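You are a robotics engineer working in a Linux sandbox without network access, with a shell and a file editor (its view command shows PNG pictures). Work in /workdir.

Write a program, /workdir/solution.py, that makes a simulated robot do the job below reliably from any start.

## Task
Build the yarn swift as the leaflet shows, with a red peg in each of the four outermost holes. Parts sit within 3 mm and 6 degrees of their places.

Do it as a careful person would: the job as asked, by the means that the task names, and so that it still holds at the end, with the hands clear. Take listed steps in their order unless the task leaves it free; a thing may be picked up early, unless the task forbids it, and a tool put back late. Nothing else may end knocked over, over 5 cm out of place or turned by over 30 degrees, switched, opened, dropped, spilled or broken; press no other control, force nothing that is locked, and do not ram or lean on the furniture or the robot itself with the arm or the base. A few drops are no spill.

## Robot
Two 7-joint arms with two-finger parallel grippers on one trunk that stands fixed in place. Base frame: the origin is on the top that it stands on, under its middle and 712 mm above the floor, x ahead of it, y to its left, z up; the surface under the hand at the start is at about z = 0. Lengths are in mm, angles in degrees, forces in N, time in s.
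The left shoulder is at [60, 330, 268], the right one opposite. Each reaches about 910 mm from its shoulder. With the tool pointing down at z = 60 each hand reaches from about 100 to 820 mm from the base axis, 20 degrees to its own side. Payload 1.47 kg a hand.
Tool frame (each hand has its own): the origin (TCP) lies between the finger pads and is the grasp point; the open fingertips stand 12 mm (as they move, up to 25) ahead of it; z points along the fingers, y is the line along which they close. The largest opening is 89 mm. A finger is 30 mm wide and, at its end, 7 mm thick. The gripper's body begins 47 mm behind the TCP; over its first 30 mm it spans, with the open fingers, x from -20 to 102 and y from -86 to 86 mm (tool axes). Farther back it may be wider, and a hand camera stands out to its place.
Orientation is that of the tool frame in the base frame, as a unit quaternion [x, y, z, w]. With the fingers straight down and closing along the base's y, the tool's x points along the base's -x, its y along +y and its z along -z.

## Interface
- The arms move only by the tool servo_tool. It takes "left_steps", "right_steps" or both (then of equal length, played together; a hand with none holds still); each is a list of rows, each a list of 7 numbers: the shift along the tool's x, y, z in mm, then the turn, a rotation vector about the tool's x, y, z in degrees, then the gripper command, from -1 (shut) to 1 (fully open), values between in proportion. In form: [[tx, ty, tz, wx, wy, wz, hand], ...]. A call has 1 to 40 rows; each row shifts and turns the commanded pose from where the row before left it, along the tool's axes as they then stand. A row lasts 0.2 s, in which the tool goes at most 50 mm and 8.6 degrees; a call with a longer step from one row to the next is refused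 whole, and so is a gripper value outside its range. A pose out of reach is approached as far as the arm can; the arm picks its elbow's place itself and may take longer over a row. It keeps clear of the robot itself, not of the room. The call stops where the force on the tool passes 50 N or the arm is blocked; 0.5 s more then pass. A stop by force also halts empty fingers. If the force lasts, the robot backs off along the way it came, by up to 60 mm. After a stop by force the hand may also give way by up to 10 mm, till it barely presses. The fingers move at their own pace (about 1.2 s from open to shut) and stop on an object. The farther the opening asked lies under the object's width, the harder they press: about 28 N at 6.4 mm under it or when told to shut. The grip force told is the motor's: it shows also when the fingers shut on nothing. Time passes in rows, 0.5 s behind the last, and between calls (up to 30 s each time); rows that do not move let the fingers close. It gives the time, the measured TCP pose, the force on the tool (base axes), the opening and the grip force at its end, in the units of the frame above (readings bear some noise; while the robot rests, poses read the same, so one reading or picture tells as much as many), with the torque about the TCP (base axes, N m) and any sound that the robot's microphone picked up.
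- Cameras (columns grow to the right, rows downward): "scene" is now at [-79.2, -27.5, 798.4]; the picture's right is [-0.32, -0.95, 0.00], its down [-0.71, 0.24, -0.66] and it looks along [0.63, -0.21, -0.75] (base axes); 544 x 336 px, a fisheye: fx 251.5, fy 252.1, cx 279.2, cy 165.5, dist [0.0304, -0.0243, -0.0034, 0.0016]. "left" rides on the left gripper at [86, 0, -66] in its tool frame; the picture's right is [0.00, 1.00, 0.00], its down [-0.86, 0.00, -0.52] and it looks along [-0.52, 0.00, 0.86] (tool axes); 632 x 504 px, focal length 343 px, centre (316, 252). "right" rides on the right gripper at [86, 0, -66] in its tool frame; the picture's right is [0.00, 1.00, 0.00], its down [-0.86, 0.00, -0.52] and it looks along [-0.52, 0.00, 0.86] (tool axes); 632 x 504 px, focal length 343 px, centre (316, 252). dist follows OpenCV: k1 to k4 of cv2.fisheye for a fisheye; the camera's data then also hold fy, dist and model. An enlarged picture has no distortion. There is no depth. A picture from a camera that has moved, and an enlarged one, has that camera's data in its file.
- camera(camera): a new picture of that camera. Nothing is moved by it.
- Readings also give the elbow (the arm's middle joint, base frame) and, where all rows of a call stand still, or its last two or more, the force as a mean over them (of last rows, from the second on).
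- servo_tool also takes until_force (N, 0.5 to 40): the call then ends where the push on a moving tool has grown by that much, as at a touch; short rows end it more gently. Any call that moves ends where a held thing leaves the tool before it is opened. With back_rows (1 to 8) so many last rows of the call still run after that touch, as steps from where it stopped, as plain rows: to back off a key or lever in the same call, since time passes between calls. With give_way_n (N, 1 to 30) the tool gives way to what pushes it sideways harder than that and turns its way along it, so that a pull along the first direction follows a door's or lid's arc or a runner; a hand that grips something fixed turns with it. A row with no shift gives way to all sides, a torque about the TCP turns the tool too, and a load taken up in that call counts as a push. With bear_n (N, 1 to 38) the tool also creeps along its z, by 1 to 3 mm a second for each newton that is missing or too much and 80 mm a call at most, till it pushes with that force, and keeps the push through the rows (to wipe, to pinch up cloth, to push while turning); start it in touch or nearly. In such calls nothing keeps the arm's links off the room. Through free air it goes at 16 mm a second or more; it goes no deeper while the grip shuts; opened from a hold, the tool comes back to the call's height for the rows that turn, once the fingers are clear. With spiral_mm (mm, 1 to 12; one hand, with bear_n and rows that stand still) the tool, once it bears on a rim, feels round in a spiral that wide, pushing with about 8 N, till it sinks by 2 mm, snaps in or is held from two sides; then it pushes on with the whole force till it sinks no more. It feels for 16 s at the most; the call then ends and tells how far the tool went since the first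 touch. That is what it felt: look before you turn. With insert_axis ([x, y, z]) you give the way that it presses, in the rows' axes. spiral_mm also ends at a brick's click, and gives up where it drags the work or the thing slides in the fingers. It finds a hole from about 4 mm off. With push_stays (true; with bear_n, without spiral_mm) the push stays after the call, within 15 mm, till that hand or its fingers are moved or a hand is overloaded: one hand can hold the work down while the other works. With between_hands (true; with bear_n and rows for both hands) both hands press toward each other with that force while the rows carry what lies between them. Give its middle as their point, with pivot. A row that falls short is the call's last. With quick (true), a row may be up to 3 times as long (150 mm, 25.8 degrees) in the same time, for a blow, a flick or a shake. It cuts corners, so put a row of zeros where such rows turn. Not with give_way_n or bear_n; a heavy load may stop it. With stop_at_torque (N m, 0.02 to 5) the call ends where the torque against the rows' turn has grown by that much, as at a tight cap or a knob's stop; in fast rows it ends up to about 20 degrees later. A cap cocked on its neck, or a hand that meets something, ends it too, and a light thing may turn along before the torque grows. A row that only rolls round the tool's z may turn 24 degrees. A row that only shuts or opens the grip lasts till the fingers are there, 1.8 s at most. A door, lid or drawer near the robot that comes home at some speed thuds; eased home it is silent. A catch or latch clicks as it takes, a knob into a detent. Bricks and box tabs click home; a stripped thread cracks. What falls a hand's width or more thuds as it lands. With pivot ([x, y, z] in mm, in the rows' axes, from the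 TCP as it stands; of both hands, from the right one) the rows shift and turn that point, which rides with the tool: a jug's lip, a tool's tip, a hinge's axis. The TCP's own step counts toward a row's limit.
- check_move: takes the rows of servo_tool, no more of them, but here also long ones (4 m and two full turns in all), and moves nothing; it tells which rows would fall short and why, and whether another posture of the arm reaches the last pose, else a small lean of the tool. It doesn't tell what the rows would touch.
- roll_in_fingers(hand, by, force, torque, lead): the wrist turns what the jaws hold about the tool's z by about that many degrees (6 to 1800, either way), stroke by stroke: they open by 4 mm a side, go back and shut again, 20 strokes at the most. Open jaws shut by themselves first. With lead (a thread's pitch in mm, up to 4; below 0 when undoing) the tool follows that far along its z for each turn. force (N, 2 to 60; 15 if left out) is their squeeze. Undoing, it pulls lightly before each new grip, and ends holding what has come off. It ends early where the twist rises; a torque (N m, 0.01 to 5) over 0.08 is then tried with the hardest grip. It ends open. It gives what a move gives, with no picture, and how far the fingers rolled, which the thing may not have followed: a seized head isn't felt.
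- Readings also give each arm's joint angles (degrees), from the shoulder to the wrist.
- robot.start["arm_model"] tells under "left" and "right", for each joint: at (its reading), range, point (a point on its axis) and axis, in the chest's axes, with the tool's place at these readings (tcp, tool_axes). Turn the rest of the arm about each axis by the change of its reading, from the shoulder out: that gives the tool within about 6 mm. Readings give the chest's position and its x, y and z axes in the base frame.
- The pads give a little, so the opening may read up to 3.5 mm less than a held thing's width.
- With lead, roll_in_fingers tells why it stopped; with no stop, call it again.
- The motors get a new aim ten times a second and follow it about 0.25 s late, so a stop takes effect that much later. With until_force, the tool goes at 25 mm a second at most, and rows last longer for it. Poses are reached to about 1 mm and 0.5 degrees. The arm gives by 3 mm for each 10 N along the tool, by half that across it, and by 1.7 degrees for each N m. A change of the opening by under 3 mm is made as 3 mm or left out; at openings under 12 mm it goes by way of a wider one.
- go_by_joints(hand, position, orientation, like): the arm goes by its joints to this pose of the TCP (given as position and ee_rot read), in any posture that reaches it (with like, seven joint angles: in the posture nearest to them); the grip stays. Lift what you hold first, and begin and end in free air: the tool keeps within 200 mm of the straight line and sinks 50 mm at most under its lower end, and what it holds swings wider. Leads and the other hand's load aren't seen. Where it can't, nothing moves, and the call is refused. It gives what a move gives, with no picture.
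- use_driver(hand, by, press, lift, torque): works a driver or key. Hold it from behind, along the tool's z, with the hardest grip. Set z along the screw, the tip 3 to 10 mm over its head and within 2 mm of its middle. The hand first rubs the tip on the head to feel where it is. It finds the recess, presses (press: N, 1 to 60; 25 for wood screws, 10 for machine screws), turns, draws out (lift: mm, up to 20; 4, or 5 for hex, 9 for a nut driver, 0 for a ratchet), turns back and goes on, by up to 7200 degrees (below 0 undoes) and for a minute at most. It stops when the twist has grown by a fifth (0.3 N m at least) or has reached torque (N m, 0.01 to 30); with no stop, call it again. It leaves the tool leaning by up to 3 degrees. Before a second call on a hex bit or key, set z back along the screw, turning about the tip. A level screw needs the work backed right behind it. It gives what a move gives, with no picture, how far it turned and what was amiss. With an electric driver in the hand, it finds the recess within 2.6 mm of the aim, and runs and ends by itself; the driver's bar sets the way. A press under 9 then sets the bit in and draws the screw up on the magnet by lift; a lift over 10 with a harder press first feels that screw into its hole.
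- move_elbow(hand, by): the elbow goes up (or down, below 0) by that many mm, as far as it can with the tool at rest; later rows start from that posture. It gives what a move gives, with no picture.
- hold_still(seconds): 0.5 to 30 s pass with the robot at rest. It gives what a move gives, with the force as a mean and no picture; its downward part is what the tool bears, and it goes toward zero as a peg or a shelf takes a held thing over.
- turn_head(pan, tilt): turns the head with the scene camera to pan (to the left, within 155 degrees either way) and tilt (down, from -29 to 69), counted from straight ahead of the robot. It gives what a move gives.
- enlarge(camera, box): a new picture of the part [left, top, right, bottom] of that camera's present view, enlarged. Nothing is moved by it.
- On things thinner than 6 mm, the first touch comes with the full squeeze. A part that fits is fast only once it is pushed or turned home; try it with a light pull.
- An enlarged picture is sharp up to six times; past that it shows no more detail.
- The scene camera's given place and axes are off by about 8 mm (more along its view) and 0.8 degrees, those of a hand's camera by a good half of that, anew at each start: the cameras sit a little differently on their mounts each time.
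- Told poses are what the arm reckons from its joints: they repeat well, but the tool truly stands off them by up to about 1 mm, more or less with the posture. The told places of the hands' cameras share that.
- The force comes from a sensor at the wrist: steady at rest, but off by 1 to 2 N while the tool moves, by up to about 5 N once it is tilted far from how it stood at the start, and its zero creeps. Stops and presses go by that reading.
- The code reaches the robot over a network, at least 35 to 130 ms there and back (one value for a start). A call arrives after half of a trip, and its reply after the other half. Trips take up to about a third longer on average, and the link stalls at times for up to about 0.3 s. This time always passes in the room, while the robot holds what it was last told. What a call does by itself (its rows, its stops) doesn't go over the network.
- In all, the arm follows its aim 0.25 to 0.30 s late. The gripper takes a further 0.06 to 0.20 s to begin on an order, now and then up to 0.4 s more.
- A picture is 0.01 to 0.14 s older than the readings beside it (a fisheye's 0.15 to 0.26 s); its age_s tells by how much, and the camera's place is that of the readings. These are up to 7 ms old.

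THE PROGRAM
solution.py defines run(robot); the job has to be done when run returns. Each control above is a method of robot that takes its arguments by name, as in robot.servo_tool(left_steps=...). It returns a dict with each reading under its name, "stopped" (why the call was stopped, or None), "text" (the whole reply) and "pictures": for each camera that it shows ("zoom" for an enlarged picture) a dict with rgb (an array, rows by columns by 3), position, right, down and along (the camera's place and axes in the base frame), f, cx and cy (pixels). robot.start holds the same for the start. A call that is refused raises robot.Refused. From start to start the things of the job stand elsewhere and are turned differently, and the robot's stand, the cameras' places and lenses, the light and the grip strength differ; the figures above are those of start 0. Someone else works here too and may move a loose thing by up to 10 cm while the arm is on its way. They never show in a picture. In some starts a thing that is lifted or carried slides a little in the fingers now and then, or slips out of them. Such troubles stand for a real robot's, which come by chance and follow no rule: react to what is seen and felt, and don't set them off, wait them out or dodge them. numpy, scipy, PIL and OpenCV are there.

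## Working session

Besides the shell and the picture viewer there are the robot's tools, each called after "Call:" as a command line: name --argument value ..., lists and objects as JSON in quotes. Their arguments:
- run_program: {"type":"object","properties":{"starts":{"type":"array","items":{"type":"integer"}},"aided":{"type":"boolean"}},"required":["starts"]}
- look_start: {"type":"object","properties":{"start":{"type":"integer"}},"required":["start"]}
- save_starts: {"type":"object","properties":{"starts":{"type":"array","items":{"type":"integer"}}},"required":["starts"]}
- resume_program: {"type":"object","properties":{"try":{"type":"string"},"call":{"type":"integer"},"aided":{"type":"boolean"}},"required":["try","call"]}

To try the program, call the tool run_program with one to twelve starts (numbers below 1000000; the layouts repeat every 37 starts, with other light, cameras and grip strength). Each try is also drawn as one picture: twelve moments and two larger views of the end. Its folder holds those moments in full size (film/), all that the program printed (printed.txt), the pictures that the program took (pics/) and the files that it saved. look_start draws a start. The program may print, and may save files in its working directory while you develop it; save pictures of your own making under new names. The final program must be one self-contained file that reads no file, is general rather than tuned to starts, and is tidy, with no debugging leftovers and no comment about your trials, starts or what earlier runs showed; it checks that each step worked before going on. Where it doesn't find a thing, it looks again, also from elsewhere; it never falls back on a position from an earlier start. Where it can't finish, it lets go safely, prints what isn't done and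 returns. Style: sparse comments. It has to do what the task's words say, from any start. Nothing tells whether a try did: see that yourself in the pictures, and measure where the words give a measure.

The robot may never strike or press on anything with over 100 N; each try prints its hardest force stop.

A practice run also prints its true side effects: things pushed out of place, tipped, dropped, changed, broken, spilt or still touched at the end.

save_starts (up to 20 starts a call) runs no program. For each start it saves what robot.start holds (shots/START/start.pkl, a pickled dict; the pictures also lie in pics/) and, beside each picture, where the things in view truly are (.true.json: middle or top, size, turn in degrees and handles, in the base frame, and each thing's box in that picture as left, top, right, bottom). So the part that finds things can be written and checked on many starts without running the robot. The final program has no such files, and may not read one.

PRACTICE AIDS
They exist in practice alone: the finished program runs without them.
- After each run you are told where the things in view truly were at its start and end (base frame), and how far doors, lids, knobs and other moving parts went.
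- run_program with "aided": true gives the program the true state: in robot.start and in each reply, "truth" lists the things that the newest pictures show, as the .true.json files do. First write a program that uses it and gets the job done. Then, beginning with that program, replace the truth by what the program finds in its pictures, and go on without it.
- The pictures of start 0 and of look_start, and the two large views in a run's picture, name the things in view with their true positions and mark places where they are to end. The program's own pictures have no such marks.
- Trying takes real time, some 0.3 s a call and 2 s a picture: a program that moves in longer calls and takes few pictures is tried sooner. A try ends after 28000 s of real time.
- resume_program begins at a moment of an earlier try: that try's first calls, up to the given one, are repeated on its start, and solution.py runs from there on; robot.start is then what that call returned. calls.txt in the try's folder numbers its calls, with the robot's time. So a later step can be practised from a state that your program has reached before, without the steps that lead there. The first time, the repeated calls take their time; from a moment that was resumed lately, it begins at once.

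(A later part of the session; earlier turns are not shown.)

```bash
cd /workdir && cat src/g_handle.py
```

```text
# ---------------------------------------------------------------- handling

HOVER = 30
FINGER_ROOM = ((24, 8), (12, 6), (12, 3), (7, 1.5))  # spare opening and margin, the best first

Plan = namedtuple("Plan", "grip width spare way_out seat")


def is_upright(pose):
    return abs(pose[2, 2]) > 0.7


def grips(part):
    """Ways to hold a part as it lies: cost, tool pose and the width between the fingers."""
    shape, axes = part.shape, part.pose[:3, :3]
    leans = (0, 15, 30, -15, -30)

    def pinch(origin, along, yaw, pitch, width, depth):
        corner = np.clip(pitch / 3, -15, 15)
        rise = (15 - abs(corner)) * abs(np.sin(np.radians(pitch)))
        return (origin @ tool_pose((along, 0, rise - depth), yaw, pitch)
                @ shift(-corner, 0, -finger_reach(width)))

    if shape.is_round and abs(axes[2, 2]) > 0.5:
        origin = part.pose @ turn(x=0 if axes[2, 2] > 0 else 180)
        width = 2 * shape.half[0]
        for yaw, pitch in itertools.product(range(0, 360, 15), leans):
            if shape is COLLAR:
                yield abs(pitch) / 8, pinch(origin, 0, yaw, pitch, width, 7), width
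            else:
                yield abs(pitch) / 8, origin @ tool_pose((0, 0, 33), yaw, pitch), width
        if abs(axes[2, 2]) > 0.9:
            return
    if shape.is_round:
        along, across = axes[:, 2], unit(np.cross(UP, axes[:, 2]))
        width, height = 2 * shape.half[0], shape.half[0]
        spots = (0,) if shape is COLLAR else (26, *range(-40, 47, 6))
        leans, gaps = leans + (-60,) * (shape is COLLAR), (1.5, height - 2.5)
    else:
        k = 1 if abs(axes[2, 1]) < abs(axes[2, 2]) else 2
        along, across = axes[:, 0], axes[:, k] * np.sign(np.cross(axes[:, 0], axes[:, k])[2])
        width, height = 2 * shape.half[k], shape.half[3 - k]
        spots = [side * (shape.half[1] + d) for d in range(23, int(0.7 * shape.half[0]), 15)
                 for side in (-1, 1)]
        gaps = (2.5, 6, height)
    origin = frame(np.column_stack([along, across, np.cross(along, across)]), part.centre)
    for spot, yaw, pitch, gap in itertools.product(spots, (0, 180), leans, gaps):
        if shape is PEG:
            width = 2 * np.interp(spot + np.arange(-15, 16), *shape.profile.T[::-1]).max()
        yield (abs(pitch) / 6 + abs(abs(spot) - abs(spots[0])) / 8 + gap / 2,
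               pinch(origin, spot, yaw, pitch, width, height - gap), width)


def alike(shape):
    """The turns after which a shape looks the same."""
    flips = (0, 180) if shape is COLLAR else (0,)
    return [turn(z=spin) @ turn(x=flip)
            for spin in range(0, 360, 15 if shape.is_round else 180) for flip in flips]


class Handler(Bench):
    """Takes parts and puts them into seats."""

    def load(self, part, grip, width, sag=15):
        """The hand and the part in it, also where it would be after sliding down."""
        body = apply(inv(grip), part.shape.body)
        return np.vstack([hand_points(width), body, body[::3] + sag * Z])

    def puts(self, grip, seats):
        """For a grip: cost and seat of each way round in which the part can be put down."""
        for rank, seat in enumerate(seats):
            pose = seat.pose
            for symmetry in alike(seat.shape):
                put = pose @ symmetry @ grip
                if angle(put[:3, 2], -UP) < 33 and abs(put[2, 1]) < 0.15:
                    cost = rank / 2 + self.arm.strain(put) + 20 * abs(put[2, 1])
                    if np.isfinite(cost):
                        yield cost, seat.turned(symmetry)

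    def has_room(self, part, seat, grip, width):
        return is_clear(column(seat.pose @ grip, seat.depth + HOVER), hand_points(width + 12),
                        self.obstacles(part) + self.ground + seat.beside, 0.5)

    def way_out(self, part, pick, width):
        """Shifts that free a part: upward, and aside first if anything is over it."""
        body, load = part.shape.body, self.load(part, inv(part.pose) @ pick, width, 0)
        things, fixed = self.things(part), self.fixtures + self.keep_out
        rise = 25 + next((z for z in range(5, 120, 5)
                          if is_clear([lifted(part.pose, z)], body, things + self.ground, 2)), 5)
        if any(seat.is_near(part) for seat in self.stack + self.holes + self.stands):
            return [shift(z=rise)]
        up = column(lifted(pick, 10), 150)
        if is_clear(up, load, fixed, 5) and is_clear(up, load, things, -1.5):
            return [shift(z=rise)]
        for margin, distance, slope, direction in itertools.product(
                (1, -2), (15, 30, 60, 100), (0, 0.6), range(0, 360, 30)):
            aside = apply(turn(z=direction), (1, 0, slope)) * distance
            slide = [shift(*aside * t + 4 * UP) @ pick for t in np.linspace(0.3, 1, 6)]
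            if (is_clear(slide, load, things + fixed, margin)
                    and is_clear(column(lifted(slide[-1], 10), 150), load, things + fixed, 5)
                    and np.isfinite(self.arm.strain(slide[-1]))):
                return [shift(z=4), shift(*aside + 4 * UP), shift(*aside + rise * UP)]
        return None

    def picks(self, part):
        """Cost, tool pose, width and spare opening of each grip that has room."""
        solids = self.obstacles(part) + self.helping
        for cost, pick, width in grips(part):
            cost += self.arm.strain(pick) + 3 * max(0, self.setbacks - 1) * RANDOM.random()
            if np.isfinite(cost) and is_clear([pick], hand_points(width), self.ground, 0):
                way_in = [backed(pick, distance) for distance in range(0, 81, 16)]
                for cramp, (spare, margin) in enumerate(FINGER_ROOM):
                    if is_clear(way_in, hand_points(width + spare), solids, margin):
                        yield cost + 1.5 * cramp, pick, width, spare
                        break

    def plan(self, part, seats):
        """A grip and a seat such that the arm can take the part and put it there."""
        arm, picks, options = self.arm, list(self.picks(part)), []
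        for n, (cost, pick, _, _) in enumerate(picks):
            grip, spin = inv(part.pose) @ pick, arm.to_polar(pick)[3]
            for put_cost, seat in self.puts(grip, seats):
                spinning = abs(arm.to_polar(seat.pose @ grip)[3] - spin) / 150
                options.append((cost + put_cost + spinning, n, seat))
        failures = np.zeros(len(picks))
        for total, n, seat in sorted(options, key=lambda option: option[0]):
            _, pick, width, spare = picks[n]
            grip = inv(part.pose) @ pick
            if failures[n] >= 4 or not self.has_room(part, seat, grip, width):
                continue
            way_out = self.way_out(part, pick, width)
            approach = way_out and self.free_route(backed(pick, 80), width + spare)
            carry = approach and self.route(way_out[-1] @ pick,
                                            lifted(seat.pose @ grip, seat.depth + HOVER),
                                            self.load(part, grip, width), self.obstacles(part))
            if carry and arm.can_follow(approach, [pick], carry, [seat.pose @ grip]):
                note('plan', part.name, '%.1f' % total, failures.sum(), spare, way_out[-1][:3, 3], arm.to_polar(pick), arm.to_polar(seat.pose @ grip), 'z %.0f' % carry[0][2, 3])  #D
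                return Plan(grip, width, spare, way_out, seat)
            failures[n] += 1 if approach and arm.can_follow(approach, [pick]) else 4
            if np.count_nonzero(failures) > 30:
                break
        note('no plan', part.name, len(picks), len(options), failures.sum())  #D
        return None

    def take(self, part, plan):
        arm, views = self.arm, []
        arm.set_fingers(plan.width + plan.spare)
        if not self.go(backed(part.pose @ plan.grip, 80)):
            raise Trouble(f"there is no way to the {part.name}")
        doubtful = not part.shape.is_round or part.shape is SPINDLE and not is_upright(part.pose)
        for distance in (40, 0):
            views.append(arm.look())
            views.append(arm.zoom(views[-1], part.centre, 55))
            if not (self.locate(part, [part.pose], views)
                    and support([(views[-2], part.shape, part.pose, self.hiding(part))]) > 0.5
                    or self.helping):
                self.forget(part)
                raise Trouble(f"the {part.name} isn't where it was seen")
            pick, top = part.pose @ plan.grip, part.pose[:, 2]
            if doubtful and not distance and not self.helping:
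                self.locate(part, [part.pose, part.pose @ turn(x=180)], views[1::2])
                if top @ part.pose[:, 2] < 0:
                    raise Trouble(f"the {part.name} lies the other way up")
            arm.move([backed(pick, distance + 38), backed(pick, distance)], stride=5, touch=6)
            if arm.pose[2, 3] > pick[2, 3] + distance + 3:
                raise Trouble(f"the fingers met something above the {part.name}")
        arm.shut(plan.width)
        note('shut', arm.opening, plan.width, moved(part.pose @ plan.grip, arm.pose))  #D
        self.held, self.width, self.in_hand = part, arm.opening, inv(arm.pose) @ part.pose
        self.in_hand[1, 3] = 0
        self.dismiss_helper()
        arm.move([step @ arm.pose for step in plan.way_out], stride=10)
        self.close_look(None, apply(arm.pose, self.in_hand[:3, 3]))

    def is_holding(self):
        return self.held is not None and self.arm.opening > self.width - 8

    def measure_held(self, views):
        """Sees how the part sits in the fingers, in which it may have slid or swung."""
        part, tool = self.held, self.arm.pose
        if not self.is_holding():
            raise Trouble(f"the {part.name} slipped out of the fingers")
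        pads = tool @ shift(z=finger_reach(self.width) - 10)
        play = 1.5 if part.shape.is_round else 0.4
        sigma = (3, 0.5, 3, play, 4, play)
        part.pose = tool @ self.in_hand
        slid = [shift(z=-drop) @ pads @ turn(y=swing) @ inv(pads) @ part.pose
                for drop in (0, 7, 14, 21, 28, -7) for swing in range(-28, 29, 7)]
        share = self.locate(part, [part.pose], views, sigma, pads)
        if share < SURE and not (self.locate(part, slid + [part.pose], views, sigma, pads) or share):
            raise Trouble(f"the {part.name} can't be made out in the fingers")
        self.in_hand = inv(tool) @ part.pose

    def measure_swift(self, base, views):
        """Measures the feet, then the arms, which turn and rock; tells whether the base is seen."""
        built = self.built_parts()
        stages = [(built[:2], built, (1, 1, 0.5, 0, 0, 0.3)),
                  (built[4:], built[4:], (1.5, 1.5, 0.3, 1, 1, 1.5))]
        if base in built[4:] and len(built) > 5:
            bar = [base] + [peg for peg in built[6:] if abs(apply(inv(base.pose), peg.centre)[1]) < 30]
            stages.append((bar, bar, (0.5, 0.5, 0.3, 0.5, 2, 0.5)))
        for group, movers, sigma in stages:
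            if group:
                items = [(part.shape, part.pose, self.hiding(part)) for part in group]
                share, motion = fit(items, views, level(group[0].pose), sigma)
                note('swift', group[0].name, len(group), '%.2f' % share, moved(group[0].pose, motion @ group[0].pose), truth(group[0], motion @ group[0].pose))  #D
                for part in movers if share > ENOUGH else ():
                    part.pose = motion @ part.pose
        return share > ENOUGH

    def close_look(self, base, point):
        """Measures the held part and its base in the same pictures; tells if the base was seen."""
        view = self.arm.look()
        views = [view, self.arm.zoom(view, point, 55)]
        self.measure_held(views)
        return base is None or self.measure_swift(base, views)

    def carry(self, seat):
        part, grip = self.held, inv(self.in_hand)
        path = self.route(self.arm.pose, lifted(seat.pose @ grip, seat.depth + HOVER),
                          self.load(part, grip, self.width), self.obstacles(part))
        if not path or not self.arm.can_follow(path, [seat.pose @ grip]):
            return False
        self.arm.move(path, stride=30)
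        return True

    def align(self, seat):
        """Brings the held part to just above the mouth of its seat."""
        part, arm = self.held, self.arm
        bottom = -Z * part.shape.half[2]
        for attempt in range(6):
            if not self.close_look(seat.base, apply(seat.pose, bottom) + UP * (seat.depth + 15)):
                raise Trouble("the swift isn't as it was seen")
            goal = lifted(seat.pose, seat.depth + 3)
            if seat.base and part.shape in (COLLAR, PLAIN_ARM, TEAL_ARM):
                goal[:2, 3] = apply(self.spindle.pose, Z * SPINDLE.half[2])[:2]
            error = apply(goal, bottom) - apply(part.pose, bottom)
            askew = norm(untwist(goal @ inv(part.pose))[3:])
            note('align', error, '%.1f' % askew)  #D
            if norm(error[:2]) < 0.5 + 0.1 * attempt and abs(error[2]) < 1.5 and askew < 1.2:
                return
            if not self.has_room(part, seat, inv(self.in_hand), self.width - 6):
                raise Trouble(f"the {part.name} sits too far askew in the fingers")
            target = goal @ inv(self.in_hand)
            if arm.move([lifted(target, max(6, -error[2])), target], stride=4, touch=8):
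                arm.move([lifted(arm.pose, 15)], stride=8)

    def slide(self, seat, start, end):
        """The way in or out. A peg goes in a zigzag, as its arm tips at the least friction."""
        if seat.shape is not PEG or seat.base is None:
            return [end]
        outward = 1.2 * seat.base.pose[:3, 0]
        heights = np.linspace(start[2, 3] - end[2, 3], 0, 10)
        sways = (0, 0, 0, 0, 1, -1, 1, -1, 1, -1)[::1 if heights[0] > 0 else -1]
        return [shift(*sway * outward + z * UP) @ end for sway, z in zip(sways, heights)] + [end]

    def lower(self, seat):
        """Lowers the held part until it rests; tells whether it went into its seat."""
        part, arm = self.held, self.arm
        goal = lifted(self.true_place(seat), -1.5) if part.shape is not PEG else lifted(
            part.pose, seat.pose[2, 3] - part.centre[2] + 0.5)
        end = shift(*goal[:3, 3] - part.centre) @ arm.pose
        touched = arm.move(self.slide(seat, arm.pose, end), stride=2, touch=5)
        for way in (X, -X, Y, -Y, 2 * X, -2 * X, 2 * Y, -2 * Y):
            left = arm.pose[2, 3] - end[2, 3]
            if not touched or left < 3.5 or not seat.depth:
                break
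            aside = shift(*seat.pose[:3, :3] @ way * 0.8) @ end
            touched = arm.move([lifted(aside, left), lifted(aside, left - 3), end], stride=2, touch=7)
        seen = self.close_look(seat.base, seat.pose[:3, 3] - UP * part.shape.half[2] / 2)
        note('lowered', touched, arm.pose[:3, 3] - end[:3, 3], untwist(inv(seat.pose) @ part.pose))  #D
        return seen and seat.is_near(part, 4, 5)

    def true_place(self, seat):
        """A seat's pose if the spindle stands straight and the arms lie as in the leaflet."""
        if seat.base is None:
            return seat.pose
        hub = level(self.foot.pose)
        base = inv(hub) @ seat.base.pose
        return hub @ shift(z=base[2, 3]) @ turn(z=45 * round(heading(base[:, 0]) / 45)) @ seat.offset

    def straighten(self, seat):
        """Draws the seated part, and with it the spindle and the arms, to its true place."""
        part, arm = self.held, self.arm
        for _ in range(3):
            error = (self.true_place(seat)[:3, 3] - part.centre) * (1, 1, 0)
            target = shift(*error) @ arm.pose
            note('straighten', error)  #D
            if norm(error) < 1 or not is_clear([target], hand_points(self.width + 12),
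                                               self.fixtures + self.keep_out, 1):
                return
            arm.move([target], stride=2, touch=4)
            if norm(error) > 4:
                hub = shift(*seat.base.centre)
                swing = [heading(apply(inv(hub), p)) for p in (part.centre, part.centre + error)]
                for other in self.built_parts()[4:]:
                    other.pose = hub @ turn(z=swing[1] - swing[0]) @ inv(hub) @ other.pose
            self.close_look(seat.base, part.centre + error)

    def release(self):
        part, self.held = self.held, None
        self.arm.set_fingers(self.arm.opening + 12)
        self.arm.move([lifted(self.arm.pose, 60)], stride=15)
        return part

    def insert(self, seat):
        """Puts the part that hovers over its seat into it, and sees that it stays there."""
        part, arm = self.held, self.arm
        for _ in range(3):
            self.align(seat)
            above = lifted(arm.pose, 5)
            if self.lower(seat):
                break
            arm.move(self.slide(seat, arm.pose, above), stride=2)
        else:
            raise Trouble(f"the {part.name} doesn't go in")
        if seat.base and part.shape is not CROSS_FOOT:
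            self.straighten(seat)
        self.release()
        view = arm.look()
        views = [view, arm.zoom(view, part.centre, 60)]
        if seat.base:
            self.measure_swift(seat.base, views)
        if not self.locate(part, [seat.pose], views):
            part.pose = None
            raise Trouble(f"the {part.name} isn't where it was put")
        if seat.base and part.shape in (COLLAR, PLAIN_ARM):
            self.track(self.spindle, views)

    def fetch(self, part, plan):
        self.take(part, plan)
        if not self.carry(plan.seat):
            raise Trouble(f"there is no way for the {part.name}")

    def transfer(self, part, seats):
        """Moves a part into one of the seats; tells whether there was a way to try."""
        plan = self.plan(part, seats)
        if plan:
            self.fetch(part, plan)
            self.insert(plan.seat)
            self.arm.raise_elbow()
        return plan is not None

    def station(self, roll=0, radius=555, height=230, lean=90):
        """Where the other hand holds a part: level, and pointing along the mat."""
        azimuth = -65 * np.sign(self.idle.base[1])
        return self.idle.from_polar((azimuth, radius, height, 0, 0, -lean)) @ turn(z=roll)

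    def helper_path(self):
        midway = self.station(0, 400, 300, 45)
        return (self.idle.sweep(self.parked, midway)[::2]
                + self.idle.sweep(midway, self.station(0, 510))[::2])

    def dismiss_helper(self):
        if self.helping:
            helper, self.helping = self.idle, []
            helper.set_fingers(50)
            helper.move([helper.pose @ shift(z=-45)], stride=15)
            helper.move(self.helper_path()[::-1])

    def hand_over(self, seat, before, after):
        """Gives the hovering part to the other hand, which then rolls it over."""
        part, arm, helper = self.held, self.arm, self.idle
        self.close_look(None, seat.pose[:3, 3] + HOVER * UP)
        if not self.has_room(part, seat, inv(self.in_hand), self.width - 6):
            raise Trouble(f"the {part.name} sits too far askew in the fingers")
        arm.move([seat.pose @ inv(self.in_hand)], stride=10)
        self.helping = hand_solids(self.station(after), 25)
        helper.set_fingers(50)
        helper.move(self.helper_path() + [self.station(before, 510)])
        helper.move([self.station(before)], stride=5, touch=10)
        helper.shut(2 * part.shape.half.min())
        self.release()
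        arm.move([lifted(arm.pose, 70)])
        helper.move([self.station(0), self.station(after)])
        part.pose = self.station(after) @ inv(self.station(before)) @ seat.pose

    def turn_over(self, part):
        """Leaves a part right way up in the other hand; tells whether there was a way to try."""
        is_pin = part.shape in (PEG, SPINDLE)
        upright = level(self.station() @ turn(y=-90)) @ (
            shift(12, 0, 28) if is_pin else shift(part.shape.half[0] - 10))
        for before, after in itertools.permutations((0, 90, -90), 2):
            if part.shape is not COLLAR and is_pin == (after == 0):
                offered = self.station(before) @ inv(self.station(after)) @ upright
                plan = self.plan(part, [Seat(part.shape, None, offered, 0,
                                             hand_solids(self.station(before), 50))])
                if plan:
                    self.fetch(part, plan)
                    self.hand_over(plan.seat, before, after)
                    return True
        return False
```

```bash
cd /workdir && cat src/h_job.py src/z_run.py dev/recorder.py dev/x_drop.py dev/common.py dev/ed.py build.py lg.sh ev.sh; cat /tmp/w.py
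```

```text
# ---------------------------------------------------------------- the job

class Job(Handler):
    def open_seats(self):
        """The seats that are to be filled next; of the holes, the farthest from the pegs first."""
        done, pegs = self.steps_done(), self.stands[0].pose[:3, 3]
        return self.stack[done:done + 1] or sorted(
            (hole for hole in self.holes if not self.is_filled(hole)),
            key=lambda hole: -norm(hole.pose[:3, 3] - pegs))

    def room_for(self, seat):
        """The space that has to be free for a seat; for a bar, down to the mat."""
        pose = seat.pose if seat.base is self.foot or self.steps_done() > 3 else (
            self.stack[3].pose @ seat.offset)
        l, w, h = seat.shape.half
        return box((-l, l), (-w, w), (-h + 8 if seat.shape.is_round else -60, 100)).moved(pose)

    def free_stands(self, part):
        return [stand for stand in self.stands if stand.shape is part.shape
                and not any(stand.is_near(other) for other in self.parts if other is not self.held)]

    def free_spots(self, part):
        """Seats where a part can lie out of the way with the same side up, the best first."""
        shape, up = part.shape, part.pose[2, :3]
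        if shape in (PEG, SPINDLE) and is_upright(part.pose):
            return self.free_stands(part)
        if shape.is_round:
            rest = turn(y=0 if is_upright(part.pose) else 90)
        else:
            rest = turn(x=90 * round(heading(up[::-1]) / 90))
        body = apply(rest, shape.body)
        places = np.array([shift(x, y) @ turn(z=yaw) for x in range(-110, 111, 22)
                           for y in range(-520, 521, 26) for yaw in range(0, 360, 30)])
        points = apply(places, body[::len(body) // 50 | 1])
        over_mat = (np.abs(points[..., :2]) < (150, 390)).all(-1).mean(1)
        places[:, 2, 3] = MAT_TOP * (over_mat > 0) - body[:, 2].min()
        poses = self.board @ places @ rest
        points = apply(poses, shape.body[::len(body) // 50 | 1])
        taken = self.obstacles(part) + [self.room_for(seat) for seat in self.stack]
        room = np.min([solid.distance(points).min(1) for solid in taken], 0)
        reach = norm(poses[:, :3, 3] - self.arm.base)
        scores = (np.minimum(room, 70 if shape.is_round else 45)
                  - norm(poses[:, :3, 3] - part.centre) / 25
                  - np.maximum(0, np.maximum(240 - reach, reach - 600)) / 2)
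        scores[(room < 10) | (over_mat > 0) & (over_mat < 0.8)] = -np.inf
        spots = []
        while len(spots) < 16 and np.isfinite(scores.max()):
            best = scores.argmax()
            spots.append(Seat(shape, None, poses[best]))
            scores[norm(points - points[best]).max(1) < 50] = -np.inf
        return spots

    def set_aside(self, part):
        note('set aside', part.name)  #D
        return self.transfer(part, self.free_spots(part))

    def clear_round(self, solids, margin, but):
        """Sets aside a loose part that lies within the margin of the solids, if there is one."""
        return any(self.set_aside(other) for other in self.loose_parts()
                   if other is not but and other.pose is not None
                   and not any(seat.is_near(other) for seat in self.stands + self.holes)
                   and not is_clear([other.pose], other.shape.body, solids, margin))

    def hunt(self, part):
        """Looks for a part from other sides, and beyond the ends of the board."""
        for x, spin, span in ((115, None, 600), (-10, 75, 450), (-10, -75, 450), (115, None, 250)):
            self.take_stock(self.survey(x, spin, span))
            if part.pose is not None:
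                return True
        return False

    def fill(self, seats):
        """Does one thing toward filling one of the seats; tells whether there was any to do."""
        def urgency(part):
            return (part.pose is None, not any(seat.is_near(part) for seat in seats),
                    any(stand.is_near(part) for stand in self.stands))

        for part in sorted((p for p in self.loose_parts() if p.shape is seats[0].shape), key=urgency):
            note('=====', part.name)  #D
            if part.pose is None:
                return self.hunt(part)
            room = [self.room_for(seats[0])]
            if (self.clear_round(room, 4, part)
                    or self.transfer(part, seats)
                    or self.turn_over(part) and (self.transfer(part, seats) or self.set_aside(part))
                    or self.clear_round(part.solids, 40, part)
                    or self.clear_round(room, 30, part)
                    or self.set_aside(part)):
                return True
        return False

    def set_down(self):
        """Puts the held part back in a stand or on a free spot."""
        self.close_look(None, apply(self.arm.pose, self.in_hand[:3, 3]))
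        part, grip = self.held, inv(self.in_hand)
        for _, seat in sorted(self.puts(grip, self.free_spots(part)), key=lambda put: put[0])[:60]:
            if self.has_room(part, seat, grip, self.width) and self.carry(seat):
                return self.insert(seat)

    def free_hand(self):
        """Lets go of whatever is held, gently, and takes the hand up."""
        arm = self.arm
        with suppress(Trouble):
            self.dismiss_helper()
        with suppress(Trouble):
            if self.is_holding():
                self.set_down()
        with suppress(Trouble):
            if self.is_holding():
                arm.move([lifted(arm.pose, 25 - arm.pose[2, 3])], stride=4, touch=3)
        self.held = None
        if arm.grip_command == -1:
            arm.set_fingers(arm.opening + 12)
        for _ in range(2):
            with suppress(Trouble):
                arm.move([lifted(arm.pose, max(0, 220 - arm.pose[2, 3]))], stride=20)
                arm.raise_elbow()
                return

    def build(self):
        """Works until a fresh look shows all seats filled, or nothing more can be tried."""
        fresh, record = True, 0
        while self.setbacks < 10:
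            seats = self.open_seats()
            if len(self.built_parts()) > record:
                record, self.setbacks = len(self.built_parts()), 0
            else:
                self.setbacks += 1
            try:
                if seats and self.fill(seats):
                    fresh = False
                    continue
                if fresh:
                    return
            except Trouble as trouble:
                print(f"Looking again: {trouble}")
                note('TROUBLE', trouble)  #D
            self.free_hand()
            self.take_stock(self.survey())
            fresh = True
        raise Trouble("too many attempts have failed")

    def undone(self):
        return [part.name for part in self.loose_parts()] if self.parts else ["all parts"]


def run(robot):
    job = Job(robot)
    try:
        job.start()
        job.build()
        missing = job.undone()
    except (Trouble, robot.Refused) as trouble:
        print(f"Stopped: {trouble}")
        if job.parts:
            job.free_hand()
        missing = job.undone() + ["the last check"]
    print(f"Not done: {', '.join(missing)}." if missing else "The yarn swift is built.")


# ================================================================ development only
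import pickle, time, traceback
np.set_printoptions(precision=1, suppress=True, linewidth=200)
_LOG = open('log.txt', 'w')
_REC = open('views.pkl', 'wb')
_S = dict(truth={}, n=0, job=None, calls=0, t=0)
_NAMES = {'cross foot': 'swift cross foot', 'collar': 'swift collar', 'plain arm': 'plain swift arm', 'teal arm': 'teal swift arm',
          'peg': 'swift peg', 'spindle': 'swift spindle', 'bottom foot': 'swift bottom foot'}
def note(*a):
    print('[%d %.0f]' % (_S['calls'], _S['t']), *a, file=_LOG, flush=True)
def moved(a, b):
    return np.r_[b[:3, 3] - a[:3, 3], untwist(b @ inv(a))[3:]]
def truth(part, pose):
    c = [t for t in _S['truth'] or [] if t['name'] == _NAMES[part.name]]
    if not c or pose is None: return ''
    t = min(c, key=lambda t: norm(pose[:3, 3] - t['centre']))
    return 'T %s %s/%s e%s' % (t['centre'], t['yaw'], t['tilt'], np.round(pose[:3, 3] - t['centre'], 1))
class _Robot:
    def __init__(s, r): s._r = r; s.start = r.start; s.Refused = r.Refused
    def __getattr__(s, name):
        f = getattr(s._r, name)
        def call(**kw):
            _S['calls'] += 1
            r = f(**kw)
            _S['t'] = r.get('t', _S['t'])
            if name == 'camera': _S['truth'] = r.get('truth')
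            if name == 'check_move':
                if 'fall short' in r['text']: note('   .check', r['text'][:150])
            elif r.get('stopped') or r.get('heard') or 'out of reach' in r['text'] and name != 'move_elbow':
                h = _S['job'].arm.name if _S['job'].arm else 'right'
                note('   .%s' % name, r.get('stopped'), r.get('heard', ''), 'OUT OF REACH' * ('out of reach' in r['text']), r.get(h + '_position'), r.get(h + '_contact_force'), r.get(h + '_opening'))
            return r
        return call
_view = Arm.view
def _rec_view(self, picture):
    v = _view(self, picture); v.id = _S['n']; _S['n'] += 1
    j = _S['job']
    pickle.dump(dict(id=v.id, png=cv2.imencode('.png', v.rgb, [cv2.IMWRITE_PNG_COMPRESSION, 1])[1], pic={k: x for k, x in picture.items() if k != 'rgb'},
                     tool=self.pose, opening=self.opening, mount=self.mount_error.copy(), truth=_S['truth'], tint=getattr(j, 'tint', None), board=j.board,
                     parts=[(p.name, p.pose) for p in j.parts], held=j.parts.index(j.held) if j.held else None, in_hand=getattr(j, 'in_hand', None), arm=self.name,
                     readings={k: x for k, x in self.readings.items() if k not in ('pictures', 'truth', 'text')}), _REC)
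    _REC.flush()
    return v
Arm.view = _rec_view
_init = Job.__init__
def _job_init(self, robot):
    _init(self, robot); _S['job'] = self
Job.__init__ = _job_init
_run = run
def run(robot):
    t0, c0 = time.time(), time.process_time()
    try:
        _run(_Robot(robot))
    except Exception:
        note('CRASH', traceback.format_exc()); print('CRASH', traceback.format_exc()[-200:])
    note('real %.0f cpu %.0f pictures %d' % (time.time() - t0, time.process_time() - c0, _S['n']))

# practice only: lets go of parts on the way, to exercise the recovery
_move = Arm.move
_D = dict(rng=None, seen={})
def _drop_move(self, poses, stride=45.0, touch=None):
    j = _S['job']
    if j.held is not None and self is j.arm and stride == 30 and id(j.held) not in _D['seen']:
        if _D['rng'] is None: _D['rng'] = np.random.default_rng(int(abs(self.mount_error[0]) * 1e6))
        _D['seen'][id(j.held)] = 1
        if _D['rng'].random() < 0.55:
            k = int(_D['rng'].integers(1, len(poses)))
            _move(self, poses[:k], 15)
            self.grip_command = float((self.opening + 14) / 44.5 - 1)
            with suppress(Trouble): _move(self, poses[k:k + 1], stride)
            self.set_fingers(0)
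            note('DROP', j.held.name, self.pose[:3, 3])
            raise Trouble('test drop')
    return _move(self, poses, stride, touch)
Arm.move = _drop_move
def print(*a, _p=print, **k):
    if k or not str(a[0]).startswith('Looking'): _p(*a, **k)
import glob,pickle,sys,time,os
src=''.join(open(f).read() for f in sorted(glob.glob('/workdir/src/[a-y]_*.py')))
open('/tmp/all.py','w').write(src)
exec(compile(src,'/tmp/all.py','exec'))
def note(*a): print(*a)
np.set_printoptions(precision=2,suppress=True,linewidth=170)
def overlay(view,items,scale=2,crop=None):
    im=cv2.resize(view.rgb,None,fx=scale,fy=scale,interpolation=cv2.INTER_CUBIC)
    for it in items:
        shape,pose=it[:2]; others=it[2] if len(it)>2 else ()
        _,px,_,_=view.outline(shape,pose,others)
        for u in px:
            cv2.circle(im,tuple(int(round(v*16)) for v in ((u+.5)*scale-.5)),14,(255,0,255),-1,cv2.LINE_AA,4)
    if crop is not None: im=im[int(crop[1]*scale):int(crop[3]*scale),int(crop[0]*scale):int(crop[2]*scale)]
    return im
def save(ims,name='/workdir/pics/a.png',cols=2):
    h=max(i.shape[0] for i in ims);w=max(i.shape[1] for i in ims)
    M=np.zeros((h*((len(ims)+cols-1)//cols),w*cols,3),'u1')
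    for k,i in enumerate(ims): M[k//cols*h:k//cols*h+i.shape[0],k%cols*w:k%cols*w+i.shape[1]]=i
    cv2.imwrite(name,M[...,::-1])
SHAPES={'cross foot':CROSS_FOOT,'collar':COLLAR,'plain arm':PLAIN_ARM,'teal arm':TEAL_ARM,'peg':PEG,'spindle':SPINDLE,'bottom foot':BOTTOM_FOOT}
def moved(a, b): return np.r_[b[:3, 3] - a[:3, 3], untwist(b @ inv(a))[3:]]
def truth(*a): return ''
def load(run):
    f=open(glob.glob(f'/workdir/runs/{run}/views.pkl')[0],'rb'); R=[]
    try:
        while 1: R.append(pickle.load(f))
    except EOFError: pass
    return R
def mkview(r,mount=None):
    v=View(dict(r['pic'],rgb=cv2.imdecode(r['png'],1)),r['mount'] if mount is None else mount,r['tool'][:3,3],r['opening']); v.id=r['id']; return v
class FakeRobot:
    start=pickle.load(open('/workdir/shots/1/start.pkl','rb'))
    class Refused(Exception): pass
    def check_move(s,**k): return dict(text='every row is in reach')
def mkjob(r):
    rob=FakeRobot(); j=Job(rob); rd=dict(r['readings']); j.arm=Arm(rob,r['arm'],rd); j.idle=Arm(rob,'left' if r['arm']=='right' else 'right',rd)
    j.arm.mount_error[:]=r['mount']; j.board=r['board']; j.tint=r['tint']; j.furnish()
    if hasattr(j,'list_parts'): j.list_parts()
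    else: j.parts=[Part(n,SHAPES[n]) for n,_ in r['parts']]
    for p,(n,P) in zip(j.parts,r['parts']): p.pose=P
    if r['held'] is not None: j.held=j.parts[r['held']]; j.in_hand=r['in_hand']
    return j
import collections
def why(j,f):
    """run f and tally which solid blocked which caller"""
    global is_clear
    old=is_clear; C=collections.Counter(); od=Solid.distance; last=[0]
    def dist(s,p): last[0]=s; return od(s,p)
    def spy(*a):
        ok=old(*a)
        if not ok:
            fr=sys._getframe(1); s=last[0]
            C[(fr.f_code.co_name,fr.f_lineno,str(s.pose[:3,3].round()),str(s.half.round()))]+=1
        return ok
    is_clear=spy; Solid.distance=dist; t=time.time(); r=f(); is_clear=old; Solid.distance=od
    for k,n in C.most_common(6): print('   ',n,*k)
    print('    %.1fs'%(time.time()-t),flush=True); return r
def sub(f,a,b,n=1):
    f='/workdir/src/'+[x for x in __import__('os').listdir('/workdir/src') if x.startswith(f+'_')][0] if len(f)==1 else f
    s=open(f).read(); assert s.count(a)>=1,(f,a); assert n==0 or s.count(a)==1,('many',f,a); open(f,'w').write(s.replace(a,b))
def between(f,a,b,new):
    f='/workdir/src/'+[x for x in __import__('os').listdir('/workdir/src') if x.startswith(f+'_')][0] if len(f)==1 else f
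    s=open(f).read(); i=s.index(a); j=s.index(b,i+1) if b else len(s); open(f,'w').write(s[:i]+new+s[j:])
import glob,sys,os
src=''.join(open(f).read() for f in sorted(glob.glob('/workdir/src/[a-z]_*.py')))
if 'final' in sys.argv:
    src=''.join(l for l in src.splitlines(True) if not l.rstrip().endswith('#D'))
else:
    for a in sys.argv[1:]: src+=open(a).read()
    src+=open('/workdir/dev/recorder.py').read()
compile(src,'solution.py','exec')
open('/workdir/solution.py','w').write(src); print(len(src.splitlines()),'lines')
#!/bin/bash
# compact log view: lg.sh RUN [from-regex] [lines]
sed -n "/${2:-.}/,\$p" runs/$1/log.txt | sed -E -e 's/\.0([], ])/\1/g' -e 's/  +/ /g' -e 's/\[ /[/g' -e 's/ \]/]/g' -e 's/the force on the tool changed by as much as was asked; the commanded pose now lies on the row.s line, as far along as the tool got/TOUCH/' -e 's/stopped in row ([0-9]+) \((left|right) hand\):/r\1/' -e 's/the held thing left the tool;[^[]*/LEFT THE TOOL /' -e 's/, / /g' | cut -c1-${W:-190} | head -${3:-60}
#!/bin/bash
# events only: ev.sh RUN [from-regex] [lines]
W=${W:-160} ./lg.sh $1 "${2:-=====}" 5000 | grep -E "plan |set aside|TROUBLE|find |LEFT|limit|CRASH|real |no way|thud|MISS|\] [0-9][0-9]+ 0\.|DROP" | awk '{k=$3 $4; if (k==p) n++; else {if(n>1) print "   (x" n+1 ")"; n=0}; if (n<2) print; p=k}' | head -${3:-40}
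exec(open('/workdir/dev/common.py').read())
import faulthandler; faulthandler.dump_traceback_later(100,exit=True)
for run,i,k in (('021_start10',-1,1),('021_start10',-1,3),('021_start26',15,1)):
    R=load(run); j=mkjob(R[i]); p=j.parts[k]
    if p.pose is None: p.pose=next(r['parts'][k][1] for r in R[::-1] if r['parts'][k][1] is not None)
    print(run,p.name,p.centre,flush=True)
    why(j,lambda:j.plan(p,j.open_seats() if k==1 else j.free_spots(p)))
R=load('021_start22'); j=mkjob(R[-1]); p=j.parts[5]; p.pose=None; j.find(p,[mkview(r) for r in R[-4:]]); why(j,lambda:j.plan(p,j.free_spots(p)))
R=load('021_start2'); j=mkjob(R[-1]); p=j.loose_parts()[0]; print(p.pose); why(j,lambda:j.plan(p,j.free_spots(p)))
```

```bash
cd /workdir && python build.py && df -h . | tail -1 && du -sh runs
```

```text
1828 lines
/dev/vda        252G  3.4G   78G   5% /
1.9G	runs
```

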